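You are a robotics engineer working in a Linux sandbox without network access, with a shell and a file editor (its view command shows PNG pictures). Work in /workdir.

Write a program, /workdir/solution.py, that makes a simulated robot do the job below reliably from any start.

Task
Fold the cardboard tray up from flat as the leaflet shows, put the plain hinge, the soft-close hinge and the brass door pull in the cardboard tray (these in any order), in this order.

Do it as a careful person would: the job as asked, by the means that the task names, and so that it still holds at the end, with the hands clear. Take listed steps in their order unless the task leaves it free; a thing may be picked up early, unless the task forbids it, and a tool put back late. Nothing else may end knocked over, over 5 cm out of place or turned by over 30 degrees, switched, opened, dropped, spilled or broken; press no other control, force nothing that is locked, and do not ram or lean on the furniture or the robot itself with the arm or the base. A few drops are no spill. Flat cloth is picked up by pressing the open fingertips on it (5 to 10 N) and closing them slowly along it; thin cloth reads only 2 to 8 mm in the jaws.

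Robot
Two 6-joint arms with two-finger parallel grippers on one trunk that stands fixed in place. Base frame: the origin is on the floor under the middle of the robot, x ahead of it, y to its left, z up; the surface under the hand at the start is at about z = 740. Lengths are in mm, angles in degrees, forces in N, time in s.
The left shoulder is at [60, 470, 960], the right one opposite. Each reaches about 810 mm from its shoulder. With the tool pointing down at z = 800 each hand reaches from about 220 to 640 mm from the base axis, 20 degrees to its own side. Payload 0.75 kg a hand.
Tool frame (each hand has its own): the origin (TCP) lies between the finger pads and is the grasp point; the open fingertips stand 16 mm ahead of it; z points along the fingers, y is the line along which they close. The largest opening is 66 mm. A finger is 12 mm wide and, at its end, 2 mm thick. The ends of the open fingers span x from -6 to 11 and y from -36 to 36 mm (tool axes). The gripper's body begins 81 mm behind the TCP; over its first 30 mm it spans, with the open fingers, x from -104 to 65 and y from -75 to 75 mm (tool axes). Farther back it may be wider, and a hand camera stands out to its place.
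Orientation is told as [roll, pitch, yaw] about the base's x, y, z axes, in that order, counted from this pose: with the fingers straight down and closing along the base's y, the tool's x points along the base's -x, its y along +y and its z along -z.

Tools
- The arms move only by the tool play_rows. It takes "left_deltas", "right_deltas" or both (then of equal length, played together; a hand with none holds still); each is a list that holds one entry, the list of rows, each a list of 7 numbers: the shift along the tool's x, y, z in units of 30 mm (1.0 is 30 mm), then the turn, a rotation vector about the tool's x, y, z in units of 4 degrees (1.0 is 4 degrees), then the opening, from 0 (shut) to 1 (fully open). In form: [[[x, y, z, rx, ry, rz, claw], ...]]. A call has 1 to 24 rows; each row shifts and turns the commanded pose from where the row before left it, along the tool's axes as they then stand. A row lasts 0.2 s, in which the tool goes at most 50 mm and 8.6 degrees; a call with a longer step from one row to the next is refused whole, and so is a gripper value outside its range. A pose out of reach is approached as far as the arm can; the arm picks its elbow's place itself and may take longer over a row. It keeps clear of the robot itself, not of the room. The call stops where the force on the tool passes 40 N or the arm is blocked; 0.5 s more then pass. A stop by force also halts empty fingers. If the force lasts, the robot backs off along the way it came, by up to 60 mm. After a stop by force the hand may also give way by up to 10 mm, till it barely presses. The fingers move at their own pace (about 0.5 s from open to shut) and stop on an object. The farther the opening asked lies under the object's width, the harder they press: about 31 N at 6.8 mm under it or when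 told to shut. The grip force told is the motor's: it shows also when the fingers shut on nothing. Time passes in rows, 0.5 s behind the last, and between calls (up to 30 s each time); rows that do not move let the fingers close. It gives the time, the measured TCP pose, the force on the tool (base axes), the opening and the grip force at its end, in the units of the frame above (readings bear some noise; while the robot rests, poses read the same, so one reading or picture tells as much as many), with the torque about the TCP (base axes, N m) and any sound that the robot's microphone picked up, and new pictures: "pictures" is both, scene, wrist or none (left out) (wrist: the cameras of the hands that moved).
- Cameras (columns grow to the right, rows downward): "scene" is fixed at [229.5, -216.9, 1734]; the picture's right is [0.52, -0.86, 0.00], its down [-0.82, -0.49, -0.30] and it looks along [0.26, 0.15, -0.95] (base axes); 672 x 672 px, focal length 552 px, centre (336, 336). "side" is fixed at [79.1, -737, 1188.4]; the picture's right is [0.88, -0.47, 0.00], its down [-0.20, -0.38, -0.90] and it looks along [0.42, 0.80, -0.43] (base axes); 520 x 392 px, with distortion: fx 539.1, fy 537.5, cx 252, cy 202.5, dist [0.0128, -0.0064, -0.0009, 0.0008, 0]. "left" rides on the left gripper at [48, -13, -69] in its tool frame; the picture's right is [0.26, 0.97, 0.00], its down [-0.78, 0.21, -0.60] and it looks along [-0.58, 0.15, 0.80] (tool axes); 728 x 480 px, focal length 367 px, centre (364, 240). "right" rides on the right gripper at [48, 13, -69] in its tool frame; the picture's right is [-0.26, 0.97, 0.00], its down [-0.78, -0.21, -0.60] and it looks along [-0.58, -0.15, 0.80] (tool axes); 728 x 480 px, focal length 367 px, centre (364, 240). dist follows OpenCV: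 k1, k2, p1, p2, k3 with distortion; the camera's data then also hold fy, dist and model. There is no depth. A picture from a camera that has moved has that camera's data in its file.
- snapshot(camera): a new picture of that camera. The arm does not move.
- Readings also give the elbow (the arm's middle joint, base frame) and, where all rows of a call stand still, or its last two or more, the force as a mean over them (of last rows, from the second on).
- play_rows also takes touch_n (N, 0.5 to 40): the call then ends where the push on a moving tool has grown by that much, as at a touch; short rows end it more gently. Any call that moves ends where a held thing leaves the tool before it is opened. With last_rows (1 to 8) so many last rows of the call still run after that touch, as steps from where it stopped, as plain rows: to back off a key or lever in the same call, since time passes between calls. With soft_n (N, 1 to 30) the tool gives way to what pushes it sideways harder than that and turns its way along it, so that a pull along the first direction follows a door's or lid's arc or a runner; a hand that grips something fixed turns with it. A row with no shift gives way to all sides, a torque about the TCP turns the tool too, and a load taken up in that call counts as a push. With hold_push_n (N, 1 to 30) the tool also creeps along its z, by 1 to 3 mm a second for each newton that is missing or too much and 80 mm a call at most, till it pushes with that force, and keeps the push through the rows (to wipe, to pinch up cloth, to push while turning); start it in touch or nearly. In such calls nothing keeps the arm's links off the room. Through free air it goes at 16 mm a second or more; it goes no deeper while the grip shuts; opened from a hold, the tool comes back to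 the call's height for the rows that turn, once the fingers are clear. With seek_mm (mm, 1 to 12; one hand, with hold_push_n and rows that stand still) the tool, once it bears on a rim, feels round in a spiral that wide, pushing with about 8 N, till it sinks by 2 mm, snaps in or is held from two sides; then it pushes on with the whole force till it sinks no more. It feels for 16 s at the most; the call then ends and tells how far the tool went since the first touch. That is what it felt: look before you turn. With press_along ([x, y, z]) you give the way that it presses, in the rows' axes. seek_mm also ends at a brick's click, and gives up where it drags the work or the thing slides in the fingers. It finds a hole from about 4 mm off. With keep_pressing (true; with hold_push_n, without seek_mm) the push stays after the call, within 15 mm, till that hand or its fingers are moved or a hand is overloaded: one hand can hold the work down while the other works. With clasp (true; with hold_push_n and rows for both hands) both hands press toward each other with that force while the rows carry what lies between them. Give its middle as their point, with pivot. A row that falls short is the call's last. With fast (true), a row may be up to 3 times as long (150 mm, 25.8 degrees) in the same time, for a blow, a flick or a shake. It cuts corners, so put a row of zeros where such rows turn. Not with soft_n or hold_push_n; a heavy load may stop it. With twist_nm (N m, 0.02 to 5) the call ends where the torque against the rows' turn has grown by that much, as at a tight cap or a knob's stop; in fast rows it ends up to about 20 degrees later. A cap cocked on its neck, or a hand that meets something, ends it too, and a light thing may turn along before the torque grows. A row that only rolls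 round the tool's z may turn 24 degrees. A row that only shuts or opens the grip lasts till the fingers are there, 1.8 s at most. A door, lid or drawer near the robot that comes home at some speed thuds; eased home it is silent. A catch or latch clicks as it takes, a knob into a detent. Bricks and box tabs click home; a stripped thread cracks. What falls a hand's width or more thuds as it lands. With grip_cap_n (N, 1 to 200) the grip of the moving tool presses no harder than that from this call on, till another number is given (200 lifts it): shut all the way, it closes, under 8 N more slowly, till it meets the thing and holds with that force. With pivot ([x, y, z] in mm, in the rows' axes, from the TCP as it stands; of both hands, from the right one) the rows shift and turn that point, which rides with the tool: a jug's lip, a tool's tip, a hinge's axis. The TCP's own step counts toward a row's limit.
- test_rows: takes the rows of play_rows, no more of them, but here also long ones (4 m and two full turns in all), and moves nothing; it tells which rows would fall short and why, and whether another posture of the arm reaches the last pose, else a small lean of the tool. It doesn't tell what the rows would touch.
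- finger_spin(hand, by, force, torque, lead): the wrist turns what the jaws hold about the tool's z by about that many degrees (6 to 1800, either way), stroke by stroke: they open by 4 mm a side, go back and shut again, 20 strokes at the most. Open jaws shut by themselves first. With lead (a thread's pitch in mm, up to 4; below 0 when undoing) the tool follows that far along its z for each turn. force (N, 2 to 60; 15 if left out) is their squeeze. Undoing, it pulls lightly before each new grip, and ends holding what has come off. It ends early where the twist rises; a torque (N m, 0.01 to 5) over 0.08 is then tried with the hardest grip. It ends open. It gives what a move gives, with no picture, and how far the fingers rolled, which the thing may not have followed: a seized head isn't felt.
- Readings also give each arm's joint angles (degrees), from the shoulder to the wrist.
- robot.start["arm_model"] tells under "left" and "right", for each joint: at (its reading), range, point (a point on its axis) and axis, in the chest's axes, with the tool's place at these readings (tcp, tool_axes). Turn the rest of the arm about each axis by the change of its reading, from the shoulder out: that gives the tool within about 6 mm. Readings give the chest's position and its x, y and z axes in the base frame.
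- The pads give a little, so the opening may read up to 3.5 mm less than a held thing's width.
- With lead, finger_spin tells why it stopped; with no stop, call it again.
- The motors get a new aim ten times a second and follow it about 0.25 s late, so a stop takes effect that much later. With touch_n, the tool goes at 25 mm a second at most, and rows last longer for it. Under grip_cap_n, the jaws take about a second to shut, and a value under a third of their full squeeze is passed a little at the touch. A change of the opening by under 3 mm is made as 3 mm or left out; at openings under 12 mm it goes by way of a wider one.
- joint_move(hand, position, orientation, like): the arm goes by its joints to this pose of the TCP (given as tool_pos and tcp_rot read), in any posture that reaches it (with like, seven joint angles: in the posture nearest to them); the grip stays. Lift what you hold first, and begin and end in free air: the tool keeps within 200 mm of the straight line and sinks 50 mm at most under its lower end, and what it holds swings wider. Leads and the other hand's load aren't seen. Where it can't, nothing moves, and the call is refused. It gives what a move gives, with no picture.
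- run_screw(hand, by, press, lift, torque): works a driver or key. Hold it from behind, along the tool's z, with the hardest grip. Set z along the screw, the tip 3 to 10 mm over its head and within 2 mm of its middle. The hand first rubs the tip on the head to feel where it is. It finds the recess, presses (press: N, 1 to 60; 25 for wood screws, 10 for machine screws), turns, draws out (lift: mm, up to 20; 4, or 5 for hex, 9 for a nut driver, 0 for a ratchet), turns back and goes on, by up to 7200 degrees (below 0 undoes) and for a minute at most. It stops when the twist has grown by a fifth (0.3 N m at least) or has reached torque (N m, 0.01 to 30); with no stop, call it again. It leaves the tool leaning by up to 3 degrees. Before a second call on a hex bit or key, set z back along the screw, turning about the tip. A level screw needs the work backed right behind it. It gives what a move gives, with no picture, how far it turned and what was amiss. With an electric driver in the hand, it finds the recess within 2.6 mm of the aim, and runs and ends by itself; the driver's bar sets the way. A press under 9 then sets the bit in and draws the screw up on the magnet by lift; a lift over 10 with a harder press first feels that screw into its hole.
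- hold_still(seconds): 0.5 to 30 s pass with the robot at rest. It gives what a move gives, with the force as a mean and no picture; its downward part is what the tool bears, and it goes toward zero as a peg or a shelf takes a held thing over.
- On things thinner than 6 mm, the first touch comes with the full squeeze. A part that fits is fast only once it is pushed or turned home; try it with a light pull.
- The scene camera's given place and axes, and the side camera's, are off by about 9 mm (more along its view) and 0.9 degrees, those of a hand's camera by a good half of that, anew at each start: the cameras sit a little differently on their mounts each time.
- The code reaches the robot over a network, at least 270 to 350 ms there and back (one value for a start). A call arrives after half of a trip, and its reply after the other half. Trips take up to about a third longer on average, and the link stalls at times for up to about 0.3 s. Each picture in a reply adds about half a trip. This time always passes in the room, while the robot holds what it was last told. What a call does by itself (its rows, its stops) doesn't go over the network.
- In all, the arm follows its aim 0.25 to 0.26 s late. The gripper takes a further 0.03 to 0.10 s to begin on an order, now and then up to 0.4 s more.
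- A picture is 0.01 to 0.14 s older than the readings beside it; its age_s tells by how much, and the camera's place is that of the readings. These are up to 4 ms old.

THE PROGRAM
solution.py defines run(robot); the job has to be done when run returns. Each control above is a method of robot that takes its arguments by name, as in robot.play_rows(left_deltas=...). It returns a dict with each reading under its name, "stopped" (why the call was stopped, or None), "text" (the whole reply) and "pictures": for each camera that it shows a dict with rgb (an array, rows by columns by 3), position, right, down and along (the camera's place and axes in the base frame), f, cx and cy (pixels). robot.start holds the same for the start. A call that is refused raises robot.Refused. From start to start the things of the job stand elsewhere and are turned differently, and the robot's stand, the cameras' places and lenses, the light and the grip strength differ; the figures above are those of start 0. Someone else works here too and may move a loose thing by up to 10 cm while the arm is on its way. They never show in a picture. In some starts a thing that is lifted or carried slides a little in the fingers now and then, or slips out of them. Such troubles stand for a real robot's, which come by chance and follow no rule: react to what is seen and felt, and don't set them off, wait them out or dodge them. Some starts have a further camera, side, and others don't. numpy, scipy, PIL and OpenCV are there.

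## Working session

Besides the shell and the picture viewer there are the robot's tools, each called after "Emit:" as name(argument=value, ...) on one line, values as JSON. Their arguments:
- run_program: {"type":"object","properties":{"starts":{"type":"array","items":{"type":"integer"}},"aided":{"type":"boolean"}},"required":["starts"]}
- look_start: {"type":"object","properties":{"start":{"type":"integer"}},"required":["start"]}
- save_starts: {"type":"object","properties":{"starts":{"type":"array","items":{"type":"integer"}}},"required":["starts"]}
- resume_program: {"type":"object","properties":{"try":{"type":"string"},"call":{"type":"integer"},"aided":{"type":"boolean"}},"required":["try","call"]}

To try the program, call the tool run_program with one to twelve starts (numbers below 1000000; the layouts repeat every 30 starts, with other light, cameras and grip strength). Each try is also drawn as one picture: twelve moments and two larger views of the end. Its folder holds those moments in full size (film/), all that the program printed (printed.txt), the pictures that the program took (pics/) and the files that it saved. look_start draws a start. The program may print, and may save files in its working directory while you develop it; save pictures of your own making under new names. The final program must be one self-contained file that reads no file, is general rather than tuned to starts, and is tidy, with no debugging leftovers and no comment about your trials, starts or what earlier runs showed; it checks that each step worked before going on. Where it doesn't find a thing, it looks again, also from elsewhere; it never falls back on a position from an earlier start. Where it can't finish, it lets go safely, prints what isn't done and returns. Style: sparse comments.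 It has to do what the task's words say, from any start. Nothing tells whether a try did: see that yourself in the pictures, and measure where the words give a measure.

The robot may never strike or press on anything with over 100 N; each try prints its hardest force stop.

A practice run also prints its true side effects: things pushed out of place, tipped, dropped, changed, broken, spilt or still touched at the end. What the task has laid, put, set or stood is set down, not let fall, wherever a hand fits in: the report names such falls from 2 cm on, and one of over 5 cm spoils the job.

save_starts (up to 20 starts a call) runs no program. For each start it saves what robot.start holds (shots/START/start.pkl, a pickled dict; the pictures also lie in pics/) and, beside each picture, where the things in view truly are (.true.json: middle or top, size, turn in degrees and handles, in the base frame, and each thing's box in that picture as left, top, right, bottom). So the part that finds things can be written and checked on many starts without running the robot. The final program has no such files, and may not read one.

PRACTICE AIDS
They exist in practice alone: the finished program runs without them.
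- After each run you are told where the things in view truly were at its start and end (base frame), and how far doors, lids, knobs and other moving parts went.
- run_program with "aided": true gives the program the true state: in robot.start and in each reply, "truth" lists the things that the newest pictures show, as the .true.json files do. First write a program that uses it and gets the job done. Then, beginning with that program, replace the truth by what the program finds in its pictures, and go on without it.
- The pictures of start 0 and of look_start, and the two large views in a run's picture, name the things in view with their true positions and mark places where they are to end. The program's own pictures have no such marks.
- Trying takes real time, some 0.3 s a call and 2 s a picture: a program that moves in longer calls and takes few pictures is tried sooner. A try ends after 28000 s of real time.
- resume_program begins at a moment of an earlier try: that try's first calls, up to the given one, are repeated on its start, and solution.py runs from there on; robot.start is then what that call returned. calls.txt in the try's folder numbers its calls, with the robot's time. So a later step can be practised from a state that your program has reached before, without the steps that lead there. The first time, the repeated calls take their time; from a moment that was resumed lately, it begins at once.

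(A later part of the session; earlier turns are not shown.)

Emit:
resume_program(try="059_start20", call=173, aided=true)

```text
start 20: the program ran to its end; ended at 1085 s after 216 calls; force stops 0; side effects: none; picture: runs/067_start20/film.png
truly, at the start (base frame, mm): cardboard tray middle [414.0, 4.0, 741.0], turned -128.0 degrees; plain hinge middle [403.0, -423.0, 750.0], turned -154.0 degrees; cardboard tray inside top [417.0, 2.0, 742.0], turned -128.0 degrees; soft-close hinge middle [494.0, -300.0, 754.0], turned -158.0 degrees; brass door pull middle [345.0, 301.0, 754.0], turned 3.0 degrees; cardboard tray right back ear middle [405.0, -161.0, 741.0], turned to 0.0 degrees (shut 90.0, open 0.0); cardboard tray front wall middle [338.0, 65.0, 741.0], turned to 0.0 degrees (shut 90.0, open 0.0); cardboard tray right inner wall middle [297.0, -143.0, 741.0], turned to 0.0 degrees (shut 90.0, open 0.0); cardboard tray right wall top middle [314.0, -121.0, 741.0], turned to 0.0 degrees (shut 90.0, open 0.0); cardboard tray right front ear middle [255.0, -42.0, 741.0], turned to 0.0 degrees (shut 90.0, open 0.0); cardboard tray right outer wall middle [332.0, -99.0, 741.0], turned to 0.0 degrees (shut 90.0, open 0.0); cardboard tray left front ear middle [423.0, 170.0, 741.0], turned to 0.0 degrees (shut 90.0, open 0.0); cardboard tray left outer wall middle [496.0, 108.0, 741.0], turned to 0.0 degrees (shut 90.0, open 0.0); cardboard tray back wall middle [490.0, -56.0, 741.0], turned to 0.0 degrees (shut 90.0, open 0.0); cardboard tray left wall top middle [513.0, 130.0, 741.0], turned to 0.0 degrees (shut 90.0, open 0.0); cardboard tray left inner wall middle [530.0, 152.0, 741.0], turned to 0.0 degrees (shut 90.0, open 0.0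)
truly, at the end (base frame, mm): cardboard tray middle [402.0, -5.0, 741.0], turned -98.0 degrees; plain hinge middle [403.0, -423.0, 750.0], turned -154.0 degrees; cardboard tray inside top [406.0, -6.0, 742.0], turned -98.0 degrees; soft-close hinge middle [530.0, -456.0, 754.0], turned -160.0 degrees; brass door pull middle [380.0, 350.0, 754.0], turned 4.0 degrees; cardboard tray right wall top middle [388.0, -108.0, 793.0], turned to 86.6 degrees (shut 90.0, open 0.0); cardboard tray left wall top middle [417.0, 98.0, 793.0], turned to 88.7 degrees (shut 90.0, open 0.0); cardboard tray right outer wall middle [388.0, -110.0, 767.0], turned to 89.5 degrees (shut 90.0, open 0.0); cardboard tray left outer wall middle [417.0, 100.0, 767.0], turned to 89.5 degrees (shut 90.0, open 0.0); cardboard tray right inner wall middle [388.0, -105.0, 768.0], turned to 92.6 degrees (shut 90.0, open 0.0); cardboard tray left inner wall middle [416.0, 95.0, 768.0], turned to 90.5 degrees (shut 90.0, open 0.0); cardboard tray right back ear middle [427.0, -113.0, 766.0], turned to 89.6 degrees (shut 90.0, open 0.0); cardboard tray left front ear middle [378.0, 103.0, 766.0], turned to 89.6 degrees (shut 90.0, open 0.0); cardboard tray right front ear middle [349.0, -102.0, 766.0], turned to 89.6 degrees (shut 90.0, open 0.0); cardboard tray left back ear middle [456.0, 92.0, 766.0], turned to 89.6 degrees (shut 90.0, open 0.0); cardboard tray front wall middle [332.0, 5.0, 767.0], turned to 89.1 degrees (shut 90.0, open 0.0)
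truly, parts that move: cardboard tray right back ear turns from 90 (shut) to 0 (open) degrees: 0 at the start, -2.2 to 154.6 on the way, 89.6 at the end; cardboard tray front wall turns from 90 (shut) to 0 (open) degrees: 0 at the start, 0 to 89.1 on the way, 89.1 at the end; cardboard tray right inner wall turns from 90 (shut) to 0 (open) degrees: 0 at the start, 0 to 139.7 on the way, 92.6 at the end; cardboard tray right wall top turns from 90 (shut) to 0 (open) degrees: 0 at the start, -0.1 to 88 on the way, 86.6 at the end; cardboard tray right front ear turns from 90 (shut) to 0 (open) degrees: 0 at the start, -7.8 to 157.8 on the way, 89.6 at the end; cardboard tray right outer wall turns from 90 (shut) to 0 (open) degrees: 0 at the start, -0.1 to 90.6 on the way, 89.5 at the end; cardboard tray left front ear turns from 90 (shut) to 0 (open) degrees: 0 at the start, -3.1 to 156.6 on the way, 89.6 at the end; cardboard tray left outer wall turns from 90 (shut) to 0 (open) degrees: 0 at the start, -0.1 to 90.6 on the way, 89.5 at the end
SHOVE (40, 70, 15) 173
fold_ears: the tray has left its working place
SHOVE (-30, -80, -12) 251
close_end: the tray has left its working place
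SHOVE (70, 30, 10) 321
DONE 389
```

```bash
cd /workdir; grep -v "^  stock\|  held\|STOP.*left the tool" runs/067_start20/log.txt | cut -c1-130 | head -70
```

```text
SHOVE (40, 70, 15) 173
look+1 180 s0.84 [-2.8 -0.3  0. ] -0.1 w-85/86 w+82/84 e-+-3/-2
fold_ears: the tray has left its working place
== m181 fold_ears(1,) False
locate 183 s0.96 [442.8  72.2] 1.9 e[1.8 2.2]
look+1 185 s0.88 [-2.4 -2.9 -0.1] -0.2 w-85/86 w+83/84 e-+-3/-2
look-1 187 s0.94 [-2.1 -3.2 -0.9] -0.1 w-85/86 w+83/84 e---7/-7 e+--2/-2
== m187 look_over() True
locate 190 s0.99 [443.  72.] 2.0 e[2. 2.]
locate 198 s0.99 [407.6   0.6] -6.3 e[2.6 1.6]
== m198 make_room() True
look+1 200 s0.97 [-1.4 -2.3 -0.4] 0.7 w-84/86 w+83/84 e-+-3/-2
look+1 203 s0.95 [-1.6 -1.8 -0. ] 0.7 w-84/86 w+83/84 e-+-3/-2
look+1 213 s0.95 [-1.8 -1.5  0.2] 0.7 w-85/88 w+83/84 e-+93/93
look+1 222 s0.96 [-1.7 -1.6 -0.3] 0.4 w-85/88 w+84/85 e-+93/93 e++93/94
== m224 fold_ears(1,) True
look-1 226 s0.95 [-3.2 -3.  -0.7] 0.4 w-86/88 w+83/85 e---7/-7 e+--2/-2 i-2/0
look-1 229 s0.93 [-3.5 -3.  -0.2] 0.2 w-85/87 w+83/85 e---7/-7 e+--2/-2
look-1 240 s0.93 [-3.1 -3.7  0.1] -0.2 w-85/87 w+83/85 e--93/94 e+--2/-2 i-2/0
look-1 249 s0.93 [-3.9 -3.5 -0.8] 0.1 w-85/87 w+84/86 e--93/94 e+-94/92
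== m251 fold_ears(-1,) True
SHOVE (-30, -80, -12) 251
look+1 258 s0.90 [-2.8 -3.3 -0.2] -0.1 w-86/87 w+84/85 e-+93/92 e++92/93 i+3/0
close_end: the tray has left its working place
== m259 close_end(1,) False
locate 261 s0.97 [380.2 -79.2] -18.0 e[3.2 1.8]
look+1 264 s0.93 [-2.2 -3.2  0.2] 0.1 w-84/87 w+84/85 e-+93/92 e++92/93 i+3/0
look-1 266 s0.91 [-3.3 -2.6 -0.2] -0.1 w-85/87 w+84/85 e--93/93 e+-93/91 t--2/1 i-3/0
== m266 look_over() True
locate 269 s0.99 [380.4 -79.1] -18.0 e[3.4 1.9]
locate 277 s0.99 [405.5   1.7] -9.1 e[2.5 1.7]
== m277 make_room() True
look+1 279 s0.99 [-2.8 -1.6 -0.1] -0.1 w-85/87 w+84/85 e-+93/92 e++91/93 t+-3/1 i+4/0
look+1 282 s0.99 [-2.9 -2.7 -0.1] -0.1 w-85/87 w+84/85 e-+93/92 e++91/93 t+-4/1 i+4/0
look+1 290 s0.99 [-3.7 -2.1 -0.1] 0.2 w-85/87 w+84/85 e-+93/92 e++91/93 i+22/22
look+1 297 s0.98 [-1.8 -3.8 -0. ] -0.1 w-86/87 w+82/84 e-+93/92 e++91/91 o+47/47 t+6/2 i+62/66
  > heard: click, click
look+1 321 s0.98 [-1.5 -3.2 -0.1] 0.4 w-86/87 w+85/87 e-+93/90 e++91/90 o+89/89 t+88/89 i+92/90
== m321 close_end(1,) True
SHOVE (70, 30, 10) 321
look-1 328 s1.00 [-4.4 -2.8 -0.3] 0.7 w-87/87 w+86/87 e--93/92 e+-93/90 i-3/0
close_end: the tray has left its working place
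== m329 close_end(-1,) False
locate 331 s1.00 [481.9  32.9] -1.2 e[1.9 2.9]
look+1 333 s0.98 [-0.2 -2.7 -0.5] 0.6 w-86/87 w+85/87 e-+93/90 e++91/90 o+89/90 t+88/89 i+92/90
look-1 335 s0.97 [-4.1 -3.6 -1.1] 0.5 w-85/87 w+86/87 e--93/92 e+-94/90 t--3/1 i-3/0
== m335 look_over() True
locate 337 s1.00 [482.   32.6] -1.2 e[2.  2.6]
locate 345 s1.00 [402.1   1.9] -7.2 e[2.1 1.9]
== m345 make_room() True
look-1 347 s0.98 [-4.4 -2.3 -0.4] 0.6 w-85/87 w+86/87 e--93/92 e+-93/90 t--4/1 i-4/0
look-1 350 s0.96 [-4.7 -2.9 -0.6] 0.5 w-85/87 w+86/87 e--93/92 e+-94/90 t--4/1 i-4/0
look-1 358 s0.99 [-3.8 -2.7  0.2] 0.3 w-86/87 w+86/87 e--93/92 e+-93/90 i-21/19
look-1 365 s0.99 [-2.9 -0.1 -0.1] 0.6 w-87/87 w+84/87 e--93/92 e+-93/90 o-51/49 t-4/3 i-62/65
  > heard: click, click
look-1 389 s0.94 [-3.9 -2.9 -0.5] 0.3 w-88/89 w+87/89 e--93/90 e+-93/90 o-89/90 t-88/87 i-92/93
== m389 close_end(-1,) True
DONE 389
```

```bash
cd /workdir; ls; ls dev src; wc -l src/*.py; cat dev/build.py
```

```text
dev
pics
runs
shots
solution.py
src
start0
dev:
__pycache__
a.png
b.png
build.py
cal1.py
cal2.py
f1.py
f10.py
f2.py
f3.py
f4.py
f5.py
f6.py
f7.py
f8.py
f9.py
fake.py
fake2.py
fing.py
fold1.py
fold2.py
fold3.py
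fric.py
fric2.py
fric3.py
fric4.py
fric5.py
fric6.py
geom.py
kin.py
lib0.py
lib1.py
m0.png
m1.png
m2.png
mont.py
o1.py
o10.py
o11.py
o12.py
o13.py
o14.py
o15.py
o16.py
o17.py
o18.py
o2.py
o3.py
o4.py
o5.py
o6.py
o7.py
o8.py
o9.py
off.py
shim.py
shimlib.py
show.py
sol.py
src_057
stiff.py
t1.py
t2.py
t3.py
t4.py
truth.py
v1.py
v2.py
v3.py
view.py
watch.py
x1.py
x2.py
x3.py
x4.py
x5.py
x6.py
x7.py

src:
a_base.py
b_vision.py
bb_things.py
c_calib.py
d_station.py
e_fold.py
f_pack.py
g_job.py
  278 src/a_base.py
  268 src/b_vision.py
   92 src/bb_things.py
  102 src/c_calib.py
  136 src/d_station.py
  429 src/e_fold.py
  248 src/f_pack.py
   76 src/g_job.py
 1629 total
"""build.py [final | test-file]: joins src/*.py into solution.py (and dev/sol.py for offline use)."""
import glob,sys
body=''.join(open(f).read() for f in sorted(glob.glob('/workdir/src/*.py')))
open('/workdir/dev/sol.py','w').write(body)
if len(sys.argv)>1:
    if sys.argv[1]!='final': body+='\n\n'+open('/workdir/dev/shim.py').read()+open('/workdir/dev/watch.py').read()+(open(sys.argv[1]).read() if sys.argv[1]!='shim' else '')
    open('/workdir/solution.py','w').write(body)
```

```bash
cd /workdir; cat src/a_base.py src/d_station.py
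```

```text
"""Folds the cardboard tray, then puts the two hinges and the door pull in it.

Units are mm, degrees and N. The tray's frame has x across it and y along it. A `side` is -1 for
the long wall nearer the robot and 1 for the other; an `end` is 1 on the left and -1 on the right.
"""
import collections
import contextlib
import itertools
import re

import cv2
import numpy as np
from scipy.optimize import least_squares
from scipy.spatial.transform import Rotation

TABLE = 740.0
AHEAD, LEFT, UP = np.eye(3)
ZERO = np.zeros(3)


class Setback(Exception):
    """A step did not go as planned and has to be taken up afresh."""


class GiveUp(Exception):
    """The job cannot be finished."""


def sin(a):
    return np.sin(np.radians(a))


def cos(a):
    return np.cos(np.radians(a))


def tan(a):
    return np.tan(np.radians(a))


def heading(v):
    return np.degrees(np.arctan2(v[1], v[0]))


def wrap(a, period=360):
    return (a + period / 2) % period - period / 2


def norm(v):
    return np.linalg.norm(v, axis=-1)


def unit(v):
    return np.asarray(v) / np.maximum(norm(v), 1e-9)[..., None]


def turn(rotvec):
    return cv2.Rodrigues(np.radians(np.array(rotvec, float)))[0]


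def turn_of(matrix):
    return Rotation.from_matrix(matrix).as_rotvec(degrees=True)


def on_table(p, height=0.0):
    return np.array([p[0], p[1], TABLE + height])


# ---------------------------------------------------------------- arms

JOINT_LOW = np.array([-175, -104, 2, -175, -105, -175.0])
JOINT_HIGH = np.array([175, 70, 178, 175, 126, 175.0])
STIFFNESS = np.array([43, 265, 227, 12, 60, 10.4])  # N m / rad
FRICTION_LAG = np.array([0.13, 0.66, 0.45, 0.17, 0.24, 0.2])
OPEN = 66


def tool_axes(pointing, closing, camera_side):
    z = unit(pointing)
    y = unit(closing - z * (z @ closing))
    if np.cross(y, z) @ camera_side < 0:
        y = -y
    return np.column_stack([np.cross(y, z), y, z])


def fingertip(finger=0, gap=OPEN):
    """The tip of finger -1 or 1 in the tool frame; 0 is the point between them."""
    return np.array([3.8, finger * gap / 2, 16.4])


TIP = fingertip()


def joint_margin(q):
    return -np.inf if q is None else min((q - JOINT_LOW).min(), (JOINT_HIGH - q).min())


class Arm:
    """Plans a hand's way in joint space, allowing for the joints' offsets, friction and give."""

    def __init__(self, end, reply):
        self.end = end
        self.name = "left" if end > 0 else "right"
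        self.shoulder = np.array([60.0, 470.0 * end, 960.0])
        self.offsets = np.zeros(6)
        self.mount, self.neutral = np.zeros(6), 0.0
        self.bias = np.array([0, -0.2, 0, 0, 0, 0.0])
        self.update(reply)
        self.command, self.gap = self.reading, min(self.width, OPEN)
        self.forget_plan()

    def update(self, reply):
        rpy = Rotation.from_euler("xyz", reply[self.name + "_tcp_rot"], degrees=True)
        self.reading = np.array(reply[self.name + "_tool_pos"], float), rpy.as_matrix() * [-1, 1, -1]
        self.q = self.ik(*self.reading, np.delete(reply[self.name + "_joint angles"], 2))
        self.width = reply[self.name + "_finger_gap"]
        self.grip = reply[self.name + "_finger_force"]

    def forget_plan(self):
        self.goal, self.way, self.sense, self.force = self.q.copy(), [], np.zeros(6), ZERO

    def chain(self, q):
        """The tool's pose, and each joint's axis with a point on it."""
        p, frame, joints = self.shoulder, np.eye(3), []
        roll = -self.end * UP
        links = ZERO, (60, 0, 300), (0, 0, 300), ZERO, ZERO, (0, 0, 200)
        for angle, axis, link in zip(q, (roll, LEFT, LEFT, roll, LEFT, roll), links):
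            joints.append((p, frame @ axis))
            frame = frame @ turn(axis * angle)
            p = p + frame @ link
        return p, frame, joints

    def fk(self, q):
        return self.chain(q)[:2]

    def ik(self, p, axes, near=None):
        wrist = p - 200 * axes[:, 2] - self.shoulder
        upper, crank, radius = np.hypot(60, 300), heading((300, 60)), norm(wrist[:2])
        c = (wrist @ wrist - upper ** 2 - 300 ** 2) / (600 * upper)
        if abs(c) > 1:
            return None
        bend = np.degrees(np.arccos(c))
        pitch = heading((wrist[2], radius)) - heading((upper + 300 * c, 300 * sin(bend)))
        m = (turn(UP * heading(wrist)) @ turn(LEFT * (pitch + bend))).T @ axes
        q = np.array([-self.end * heading(wrist), pitch - crank, bend + crank, -self.end * heading(m[:, 2]),
                      heading((m[2, 2], norm(m[:2, 2]))), -self.end * heading((-m[2, 0], m[2, 1]))])
        if near is None:
            return q
        postures = [near + wrap(p - near) for p in (q, q + [0, 0, 0, 180, -2 * q[4], 180])]
        return min(postures, key=lambda p: np.abs(p - near).sum())

    def point(self, at=TIP):
        p, axes = self.fk(self.q + self.offsets)
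        return p + axes @ at

    def planned(self, at=TIP):
        p, axes = self.fk(self.goal + self.offsets)
        return p + axes @ at, axes

    def reaches(self, p, axes, at=TIP, margin=4):
        return joint_margin(self.ik(p - axes @ at, axes)) > margin

    def solve(self, p, axes, at, near=None):
        q = self.ik(p - axes @ at, axes, None if near is None else near + self.offsets)
        if joint_margin(q) < -1:
            raise Setback(f"the {self.name} hand cannot reach {p.round()}")
        return q - self.offsets

    def add(self, q, gap=None, force=ZERO, at=TIP, resting=False):
        """Appends a waypoint at which `at` pushes with `force`."""
        p, axes, joints = self.chain(q)
        torque = np.array([np.cross(axis, p + axes @ at - origin) @ force for origin, axis in joints]) / 1000
        self.sense = np.zeros(6) if resting else np.clip(self.sense + (q - self.goal) / 0.15, -1, 1)
        self.goal, self.force = q, force
        self.gap = self.gap if gap is None else gap
        aim = q + FRICTION_LAG * self.sense + self.bias + np.degrees(torque / STIFFNESS)
        self.way.append((*self.fk(np.clip(aim, JOINT_LOW + 0.2, JOINT_HIGH - 0.2)), self.gap / OPEN))

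    def to(self, p, axes=None, at=TIP, gap=None, force=ZERO, step=30, rows=1, resting=False):
        """Takes `at` along a straight line to p."""
        p0, axes0 = self.planned(at)
        w = ZERO if axes is None else turn_of(axes0.T @ axes)
        force0 = self.force
        n = np.ceil(max(rows, norm(p - p0) / step, norm(w) / 6, norm(force - force0) / 3))
        for k in np.arange(1, n + 1) / n:
            q = self.solve(p0 + (p - p0) * k, axes0 @ turn(w * k), at, self.goal)
            self.add(q, gap, force0 + (force - force0) * k, at, resting)

    def by(self, shift, **options):
        self.to(self.planned()[0] + shift, **options)

    def aim_anew(self):
        miss = self.goal - self.q
        self.bias += miss
        self.sense = np.where(np.abs(miss) > 0.1, np.sign(miss), self.sense)
        self.add(self.goal)

    def swing(self, p, axes, at=TIP, gap=None):
        """Takes `at` to p by turning all joints evenly."""
        q0, q1 = self.goal, self.solve(p, axes, at)
        n = int(max(np.abs(q1 - q0) / [3, 3, 3, 5, 5, 7])) + 1
        for k in range(1, n + 1):
            self.add(q0 + (q1 - q0) * k / n, gap)

    def rows(self, waypoints):
        rows = []
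        for p, axes, claw in waypoints:
            p0, axes0 = self.command
            shift, w = axes0.T @ (p - p0), turn_of(axes0.T @ axes)
            n = int(max(norm(shift) / 48, norm(w) / 8.3)) + 1
            for k in range(n):
                rows.append(np.r_[turn(w * k / n).T @ shift / n / 30, w / n / 4, claw].tolist())
            self.command = p, axes
        return rows


class Rig:
    """Plays the arms' plans on the robot."""

    def __init__(self, robot):
        self.robot = robot
        self.arms = {end: Arm(end, robot.start) for end in (1, -1)}
        self.clicks = 0

    def note(self, reply):
        for arm in self.arms.values():
            arm.update(reply)
        self.clicks += sum(line.count("click") for line in reply["text"].split("\n") if "heard" in line)

    def play(self, waypoints, options):
        rows = {arm.name + "_deltas": arm.rows(way) for arm, way in waypoints.items()}
        count = max(map(len, rows.values()))
        for r in rows.values():
            r += [[0, 0, 0, 0, 0, 0, r[-1][6]]] * (count - len(r))
        for i in range(0, count, 24):
            reply = self.robot.play_rows(**{k: [r[i:i + 24]] for k, r in rows.items()}, **options)
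            self.note(reply)
            if reply["stopped"]:
                return reply["stopped"]
        return None

    def move(self, learn=True, carrying=False, **options):
        """Plays what is planned. Card that springs out of the fingers is no reason to stop."""
        todo = {arm: arm.way for arm in self.arms.values() if arm.way}
        moved = list(todo)
        while todo:
            stopped = self.play({arm: way[:24] for arm, way in todo.items()}, options)
            done = 24
            if stopped and (carrying or "left the tool" not in stopped):
                for arm in self.arms.values():
                    arm.command = arm.reading
                raise Setback(stopped.split(";")[0])
            if stopped:
                row = re.search(r"row (\d+)", stopped)
                done = int(row[1]) - 1 if row else 0
                for arm in self.arms.values():
                    way = todo.get(arm, [(*arm.command, arm.gap / OPEN)])
                    todo[arm] = way + way[-1:] * (done + 1 - len(way))
                    arm.command = arm.reading
            todo = {arm: way[done:] for arm, way in todo.items() if way[done:]}
        for arm in moved:
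            arm.way = []
            if learn and not arm.force.any():
                arm.bias += 0.7 * np.clip(arm.goal - arm.q, -1, 1) * np.abs(arm.sense)

    def arrive(self, arm, **options):
        """Plays a move that ends in free air, and corrects it until the hand is there."""
        self.move(learn=False, **options)
        for _ in range(2):
            if 2 < norm(arm.point() - arm.planned()[0]) < 15:
                arm.aim_anew()
                self.move(learn=False, **options)

    def wait(self, seconds):
        self.note(self.robot.hold_still(seconds=seconds))

    def picture(self, camera):
        return self.robot.snapshot(camera=camera)["pictures"][camera]


# ---------------------------------------------------------------- the work station

SPREAD = [5, 5, 1.2, 0.25, 0.25, 2]

# Fingertip's x, y and height from the middle of the blank's end; lean across and inward; spin.
CALIBRATION_POSES = [(0, 60, 230, 0, 10, 0), (0, 0, 75, 0, 10, 0), (-50, 20, 130, 10, 0, -45),
                     (-70, 0, 120, 0, 10, -90), (-30, 40, 110, -15, 25, -70), (-70, -40, 130, 25, 20, -90),
                     (30, 30, 130, 20, 5, 25), (10, 70, 120, -15, 25, 10)]


class Station(Rig):
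    """Keeps the hands, the cameras and the tray in one frame."""

    def __init__(self, robot):
        super().__init__(robot)
        self.tray = Tray(np.array([440, 0, TABLE]), np.eye(3))
        self.scene_fix = np.zeros(6)

    def lift(self, arm, height):
        """Plans the way straight up; at the end of its reach the arm rises from the shoulder."""
        def low():
            return arm.planned()[0][2] < TABLE + height - 1

        if low():
            with contextlib.suppress(Setback):
                arm.to(on_table(arm.planned()[0], height))
        for _ in range(12):
            if low():
                arm.add(arm.goal + [0, -1.5, 0, 0, 1.5, 0])

    def stow(self, *arms):
        """Takes the hands out of the scene camera's way."""
        for arm in arms or self.arms.values():
            self.lift(arm, 130)
            arm.swing(np.array([220, 520 * arm.end, 950]), tool_axes(-UP, LEFT, -AHEAD), gap=OPEN)
        self.move(learn=False)
        for arm in arms or self.arms.values():
            if norm(arm.point() - arm.planned()[0]) > 20:
                arm.command, arm.bias = arm.reading, np.zeros(6)

    def scene_view(self):
        picture = self.picture("scene")
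        axes = np.column_stack([picture["right"], picture["down"], picture["along"]])
        return View(picture, neutral_warmth(picture), picture["position"] + self.scene_fix[:3],
                    turn(self.scene_fix[3:]) @ axes)

    def settle(self, tray, pivot):
        """Takes the tray as seen near the pivot, standing level."""
        axes = turn(UP * wrap(tray.yaw, 180))
        self.tray = Tray(pivot - axes @ (tray.local(pivot) * (1 if abs(wrap(tray.yaw)) < 90 else [-1, -1, 1])),
                         axes, tray.angles)

    def locate(self, view):
        """Finds the tray in the scene camera's view, wherever it lies."""
        flat = not any(self.tray.angles.values())
        tray = Tray(np.array([440, 0, TABLE]), np.eye(3) if flat else self.tray.axes, self.tray.angles)
        tray, score = search_tray(view, tray, range(-88, 90, 4) if flat else range(-48, 49, 4), 270)
        tray, share, _ = fit_tray(view, tray, tray.origin, [10, 10, 0.1, 0.01, 0.01, 4], reaches=(6, 4, 3, 3))
        if score < 0.35 or share < 0.4:
            raise Setback("the scene camera does not show the tray")
        self.tray = tray

    def survey(self):
        self.stow()
        view = self.scene_view()
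        self.locate(view)
        return view

    def within_reach(self, arm, p, radius):
        away = (p - arm.shoulder) * [1, 1, 0]
        return p - unit(away) * max(0, norm(away) - radius)

    def calibration_shots(self, arm):
        shots, outward = [], self.tray.y * arm.end
        for x, y, height, across, inward, spin in CALIBRATION_POSES:
            p = self.within_reach(arm, self.tray.at(x, arm.end * (150 + y), height), 540)
            p[0] = np.clip(p[0], 300, 490)
            camera_side = turn(-UP * spin * arm.end) @ outward
            axes = tool_axes(-UP + self.tray.x * tan(across) - outward * tan(inward), np.cross(camera_side, UP),
                             camera_side)
            if arm.reaches(p, axes):
                arm.swing(p, axes, gap=OPEN)
                self.move()
                shots.append((self.picture(arm.name), arm.q))
        self.stow(arm)
        return shots

    def calibrate(self):
        """Works out from pictures of the flat blank where the fingertips and the cameras truly are."""
        self.survey()
        before = self.tray
        shots = {arm: self.calibration_shots(arm) for arm in self.arms.values()}
        view = self.survey()
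        if norm(self.tray.origin - before.origin) > 3 or abs(self.tray.yaw - before.yaw) > 1:
            raise Setback("the blank was moved")
        seen, calibration = self.tray, Calibration(shots, self.tray)
        for arm in shots:
            if calibration.add_hand(arm, shots[arm]) < 4:
                raise Setback(f"the {arm.name} camera shows too little of the blank")
        self.tray = calibration.tray
        seen = fit_tray(view, seen, seen.origin, [10, 10, 12, 0.6, 0.6, 2], reaches=(4, 3, 3))[0]
        correction = self.tray.axes @ seen.axes.T
        self.scene_fix = np.r_[self.tray.origin + correction @ (view.eye - seen.origin) - view.eye,
                               turn_of(correction)]

    def ready(self, arm):
        """Plans the way to where the hand's camera shows its end of the tray."""
        outward = self.tray.y * arm.end
        p = self.within_reach(arm, self.tray.at(0, arm.end * 200, 115), 560)
        if norm(arm.planned()[0] - p) > 10 or arm.gap < OPEN:
            self.lift(arm, 85)
            arm.swing(p, tool_axes(-UP - outward * tan(5), self.tray.x, outward), gap=OPEN)

    def hand_view(self, arm):
        view, other = hand_view(arm, self.picture(arm.name), arm.q, arm.width), self.arms[-arm.end]
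        view.hide_hand(*other.fk(other.q + other.offsets), other.width, slack=5)
        return view

    def inspect(self, end, *unsure):
        """Looks at one end of the tray and brings its pose and its creases up to date."""
        self.ready(self.arms[end])
        self.move()
        view, pivot, angles = self.hand_view(self.arms[end]), self.tray.at(0, end * 150), self.tray.angles
        creases = [c for c in angles if (c[0] == "wall" or c[-1] == end) and (angles[c] or c in unsure)]
        for search in (False, True):
            tray = search_tray(view, self.tray, range(-12, 13, 2), 45)[0] if search else self.tray
            for _ in range(2):
                tray = Tray(on_table(tray.origin), turn(UP * tray.yaw), angles)
                for crease in unsure:
                    tray = scan_crease(view, tray, crease) if crease[0] in ("wall", "ear", "outer") else tray
                tray, share, _ = fit_tray(view, tray, pivot, SPREAD, creases)
            if share > 0.55:
                return self.settle(tray, pivot)
        raise Setback("the tray is not where it was")
```

```bash
cd /workdir; cat src/f_pack.py src/g_job.py
```

```text
# ---------------------------------------------------------------- handling the hinges and the pull

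WANTED = ["pull", "hinge", "hinge"]
SLOTS = {"hinge": (-50, 50), "pull": (0,)}
GRIP_HEIGHT = {"hinge": 7, "pull": 10, "tipped pull": 3}
HAND_BODY = np.vstack([block(-104, -55, 25, -125, -81), block(-60, 40, 75, -111, -81), block(30, 68, 35, -100, -60)])

# Leans of the hand along a thing and across it, the mildest first.
LEANS = sorted(itertools.product(range(-48, 49, 3), repeat=2), key=lambda lean: np.hypot(lean[0], 1.4 * lean[1]))


def clears_trunk(p, axes):
    body = p + (HAND_BODY - TIP) @ axes.T
    return ((body[:, 0] > 205) | (body[:, 2] > 855)).all()


def missing(things):
    return list((collections.Counter(WANTED) - collections.Counter(t.kind for t in things)).elements())


class Packer(Folder):
    """Finds the loose things, keeps them out of the folding's way and lays them in the tray."""

    def __init__(self, robot):
        super().__init__(robot)
        self.things, self.phantoms, self.laid = [], [], []
        self.taken = None

    def gaps(self, p):
        """How far a point lies outside the tray's long walls and outside its ends."""
        return np.abs(self.tray.local(p)[..., :2]) - [HALF_X, HALF_Y]

    def inside(self, thing):
        return not self.open_ends() and (self.gaps(thing.corners) < [5, 0]).all()

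    def packed(self, thing):
        """Whether it lies in the tray where it was set down, rather than where it fell."""
        spot = self.tray.local(thing.origin)
        return self.inside(thing) and any(kind == thing.kind and norm(spot - p) < 25 for kind, p in self.laid)

    def lacking(self):
        return missing(filter(self.packed, self.things))

    def add_things(self, view, centre, reach):
        found = [f for kind in set(missing(self.things)) for f in find_things(view, kind, centre, reach, 8)]
        for score, thing in sorted(found, key=lambda f: -f[0]):
            new = all(thing.distance(other) > 15 for other in self.things + self.phantoms)
            if score > 0.5 and new and thing.kind in missing(self.things):
                self.things.append(thing)

    def take_stock(self):
        """Finds the tray and the things; what the scene camera doesn't show, the hands' cameras look for."""
        self.things = []
        self.add_things(self.survey(), np.array([520, 0, TABLE]), (290, 540))
        for x, y in ((380, -60), (340, -360), (340, 360), (520, -320), (520, 320), (380, 60)):
            if missing(self.things):
                arm = self.arms[np.sign(y)]
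                arm.swing(np.array([x - 60, y, TABLE + 230]), tool_axes(-UP, LEFT, -AHEAD), gap=OPEN)
                self.move()
                self.add_things(self.hand_view(arm), np.array([x + 40, y, TABLE]), (160, 200))
                self.stow(arm)

    def in_the_way(self, thing):
        """Whether it lies where the blank will slide, or where the hands fold it."""
        motion = self.way_home()
        for k in np.linspace(0, 1, 6):
            x, y, _ = self.tray.moved(motion * k, self.tray.origin).local(thing.corners).T
            if ((np.abs(x) < 145) & (np.abs(y) < 235)).any():
                return True
        lane = -x * np.sign(y)
        return ((np.abs(x) < 175) & (np.abs(y) < 190) | (-50 < lane) & (lane < 200) & (np.abs(y) < 305)).any()

    def parking_place(self, thing):
        def room(place):
            return min([80] + [place.distance(t) for t in self.things if t is not thing])

        def cost(place):
            far = max(0, place.origin[0] - 540)
            return norm(place.origin - thing.origin) + abs(place.yaw - thing.yaw) / 2 + 5 * far - 10 * room(place)

        outward = LEFT * self.hand_for(thing).end
        places = [Thing(thing.shape, on_table((x, 0)) + outward * y, thing.yaw - wrap(thing.yaw - yaw, 180))
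                  for x in range(380, 581, 20) for y in range(350, 451, 20) for yaw in (thing.yaw, 0, 90)]
        for place in sorted(places, key=cost):
            if room(place) > 55 and not self.in_the_way(Thing(place.shape, place.origin - outward * 15, place.yaw)):
                return place
        raise Setback(f"there is no room for the {thing.kind}")

    def slot(self, thing):
        """The tray's y at which a thing has room."""
        def room(y):
            place = Thing(thing.shape, self.tray.at(0, y), self.tray.yaw)
            return min([2] + [place.distance(t) - place.half_width - t.half_width for t in others])

        others = [t for t in self.things if t is not thing and self.inside(t)]
        return max((*SLOTS[thing.kind], *range(-52, 53, 4)), key=room)

    def grasp(self, arm, thing):
        """Where and how the fingertips take a thing: as upright as the reach allows."""
        p, across = thing.origin + UP * GRIP_HEIGHT[thing.shape], np.cross(UP, thing.axis)
        for along, aside in LEANS:
            axes = tool_axes(thing.axis * tan(along) + across * tan(aside) - UP, across, (arm.shoulder - p) * [1, 1, 0])
            if clears_trunk(p, axes) and all(arm.reaches(p + UP * h, axes, margin=3) for h in (0, 45)):
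                return p + UP * 8 * abs(axes[2, 1]), axes
        raise Setback(f"the {thing.kind} is out of reach")

    def clear_tray_from(self, thing):
        """Slides the finished tray away from a thing that lies too near its outside for a finger to fit."""
        spot, gaps = self.tray.local(thing.origin), self.gaps(thing.origin)
        if not self.open_ends() and 0 < gaps.max() < 55:
            away = -self.tray.axes[:, gaps.argmax()] * np.sign(spot[gaps.argmax()])
            self.tug(-1 if spot[1] > 0 else 1, np.r_[away * (70 - gaps.max()), ZERO])
            self.survey()

    def approach(self, arm, thing):
        """Brings the hand over a thing and finds it in the hand's camera; returns it as seen there."""
        self.clear_tray_from(thing)
        self.lift(arm, 130)
        for attempt in range(3):
            p, axes = self.grasp(arm, Thing(thing.shape, self.within_reach(arm, thing.origin, 645), thing.yaw))
            over = p + UP * 65 + unit((arm.shoulder - p) * [1, 1, 0]) * 10 + axes[:, 0] * 18
            if attempt == 0:
                arm.swing(over + UP * 45, axes, gap=OPEN)
            arm.to(over, axes)
            self.move()
            view = self.hand_view(arm)
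            heights = range(0, 51, 10) if self.gaps(thing.origin).max() < 30 else [0]
            score, seen = max((refind(view, Thing(thing.shape, on_table(thing.origin, h), thing.yaw), 26)
                               for h in heights), key=lambda f: f[0] - 0.002 * f[1].origin[2])
            if score < 0.45:
                score, seen = find_things(view, thing.kind, on_table(thing.origin), (120, 120), 3)[0]
            others = [t for t in self.things if t is not thing]
            if score < 0.4 or any(seen.distance(t) < 15 for t in others):
                self.phantoms.append(thing)
                raise Setback(f"there is no {thing.kind} at {thing.origin[:2].round()}")
            self.things, before, thing = others + [seen], thing, seen
            if norm(seen.origin - before.origin) < 15 and abs(wrap(seen.yaw - before.yaw, 180)) < 15:
                return seen
        raise Setback(f"the {thing.kind} does not lie still")

    def carry(self, arm, **options):
        self.move(carrying=True, **options)
        if arm.width < 5:
            raise Setback("the fingers hold nothing")

    def take(self, arm, thing):
        """Grips a thing; returns the tool's axes at which it hangs level."""
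        p, axes = self.grasp(arm, thing)
        arm.to(p - axes[:, 2] * 32, axes, gap=50 if thing.shape == "tipped pull" or not self.inside(thing) else 34)
        self.arrive(arm)
        arm.to(p, step=10)
        self.move(learn=False)
        if arm.point()[2] > p[2] + 9:
            raise Setback(f"the fingers came down on the {thing.kind}")
        arm.by(ZERO, gap=0, rows=4)
        self.taken = arm, p, axes
        self.carry(arm, learn=False)
        across = np.cross(UP, thing.axis)
        return tool_axes(axes[:, 2] - across * (axes[:, 2] @ across), across, axes[:, 0])

    def bring(self, arm, p, axes, over_walls=88):
        """Carries what the hand holds to over p, no higher than the things and the tray's walls require."""
        def height(p):
            return np.interp(self.gaps(p).max(), [80, 150], [over_walls if self.tray.angles["wall", 1] else 50, 50])

        start, axes0 = arm.planned()
        for k in np.linspace(0, 1, 7):
            point = start + (p - start) * k
            arm.to(on_table(point, height(point)), axes0 @ turn(turn_of(axes0.T @ axes) * k), step=25 if k else 12)
        self.carry(arm)

    def set_down(self, arm, p, axes):
        arm.to(p + UP * 58, axes, step=15)
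        self.arrive(arm, carrying=True)
        arm.to(p + UP * 18, step=15)
        arm.to(p - UP, step=6)
        self.carry(arm, learn=False)
        if arm.point()[2] > p[2] + 18:
            raise Setback("the thing in the hand does not come down")
        self.taken = None
        arm.by(ZERO, gap=min(arm.width + (13 if self.gaps(p).max() < 30 else 40), OPEN), rows=4)
        arm.to(p - axes[:, 2] * 30, step=10)
        self.lift(arm, 100)
        self.move()

    def leant_to_reach(self, arm, p, axes):
        sideways = np.cross(unit((p - arm.shoulder) * [1, 1, 0]), UP)
        for lean in range(0, 25, 2):
            if all(arm.reaches(p + UP * h, turn(sideways * lean) @ axes) for h in (0, 80)):
                return turn(sideways * lean) @ axes
        raise Setback(f"the {arm.name} hand cannot reach {p.round()}")

    def park(self, arm, thing):
        place = self.parking_place(thing)
        p = place.origin + UP * GRIP_HEIGHT[thing.shape]
        axes = self.leant_to_reach(arm, p, turn(UP * (place.yaw - thing.yaw)) @ self.take(arm, thing))
        self.bring(arm, p, axes)
        self.set_down(arm, p, axes)

    def lay_in(self, arm, thing):
        y, level = self.slot(thing), self.take(arm, thing)

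        def pose(y):
            p = self.tray.at(0, y, CARD + GRIP_HEIGHT[thing.shape])
            return p, self.leant_to_reach(arm, p, turn(UP * (self.tray.yaw + 180 - heading(level[:, 0]))) @ level)

        self.bring(arm, *pose(arm.end * 270))
        view = self.scene_view()
        view.hide_hand(*arm.fk(arm.q + arm.offsets), arm.width, slack=10)
        self.locate(view)
        self.bring(arm, *pose(y))
        self.set_down(arm, *pose(y))
        self.laid.append((thing.kind, y * LEFT))

    def hand_for(self, thing):
        return self.arms[1 if thing.origin[1] > 0 else -1]

    def make_room(self):
        """Moves things aside and slides the tray to its working place."""
        for _ in range(12):
            self.take_stock()
            hindrances = [t for t in self.things if self.in_the_way(t) and not self.inside(t)]
            if (self.in_place(10) and not hindrances) if self.open_ends() else self.in_place(30):
                return
            if hindrances:
                arm = self.hand_for(hindrances[0])
                self.park(arm, self.approach(arm, hindrances[0]))
            elif self.open_ends():
                self.drag()
            else:
                self.tug(1 if self.tray.origin[1] > 0 else -1, self.way_home())
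        raise Setback("the tray does not slide into place")

    def pack(self):
        """Lays one thing in the tray; one that lies awkwardly is first moved to a better place."""
        loose = [t for t in self.things if not self.packed(t)]
        if not loose:
            self.phantoms = []
            raise Setback(f"no camera shows the {self.lacking()[0]}")
        thing = min(loose, key=lambda t: (self.gaps(t.origin).max() > 0, WANTED.index(t.kind)))
        if self.inside(thing) and self.retries > 8:
            return self.laid.append((thing.kind, self.tray.local(thing.origin)))
        arm = self.hand_for(thing)
        thing = self.approach(arm, thing)
        handy = self.grasp(arm, thing)[1][2, 2] < -cos(12) and self.gaps(thing.origin).max() > 30
        (self.lay_in if handy and self.in_place(32) else self.park)(arm, thing)


# ---------------------------------------------------------------- the job

class Job(Packer):
    def __init__(self, robot):
        super().__init__(robot)
        self.tries = collections.Counter()

    def let_go(self):
        """Puts back what a hand holds, frees both hands and raises them."""
        for arm in self.arms.values():
            arm.forget_plan()
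        taken, self.taken = self.taken, None
        if taken and taken[0].width > 5:
            self.bring(*taken, over_walls=130)
            self.set_down(*taken)
        for arm in self.arms.values():
            gap = 24 if arm.width < 3 else OPEN if self.open_ends() else arm.width + 13
            arm.by(ZERO, gap=min(gap, OPEN), rows=4, resting=True)
            if arm.point()[2] < TABLE + 100:
                with contextlib.suppress(Setback):
                    arm.by(-arm.planned()[1][:, 2] * 40, step=10)
                self.lift(arm, 130)
        self.move(learn=False, grip_cap_n=200)

    def attempt(self, step, *arguments):
        """Does a step; after a setback, frees the hands and tells that it failed."""
        key = step.__name__, *arguments
        self.retries = self.tries[key]
        self.tries[key] += 1
        if self.retries >= 16:
            raise GiveUp(f"{step.__name__} does not succeed")
        try:
            step(*arguments)
            return True
        except Setback as setback:
            print(f"{step.__name__}: {setback}")
        self.persist(self.let_go)
        return False

    def persist(self, step):
        while not self.attempt(step):
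            pass
        del self.tries[step.__name__,]

    def look_over(self):
        self.survey()
        self.review()

    def work(self):
        self.persist(self.calibrate)
        self.persist(self.make_room)
        while self.open_ends() or self.lacking():
            while self.open_ends():
                if not self.attempt(*self.next_fold()):
                    self.persist(self.look_over)
                    self.persist(self.make_room)
            self.persist(self.make_room)
            while self.lacking():
                self.attempt(self.pack)
                self.persist(self.make_room)
            self.persist(self.look_over)
            self.persist(self.take_stock)


def run(robot):
    job = Job(robot)
    try:
        job.work()
        print("The tray is folded and holds both hinges and the pull.")
    except (GiveUp, robot.Refused) as reason:
        with contextlib.suppress(GiveUp, robot.Refused):
            job.persist(job.let_go)
        undone = ["fold the tray"] * bool(job.open_ends()) + [f"put a {kind} in it" for kind in job.lacking()]
        print(f"Stopped, as {reason}. Not done: {', '.join(undone) or 'the last check'}.")
```

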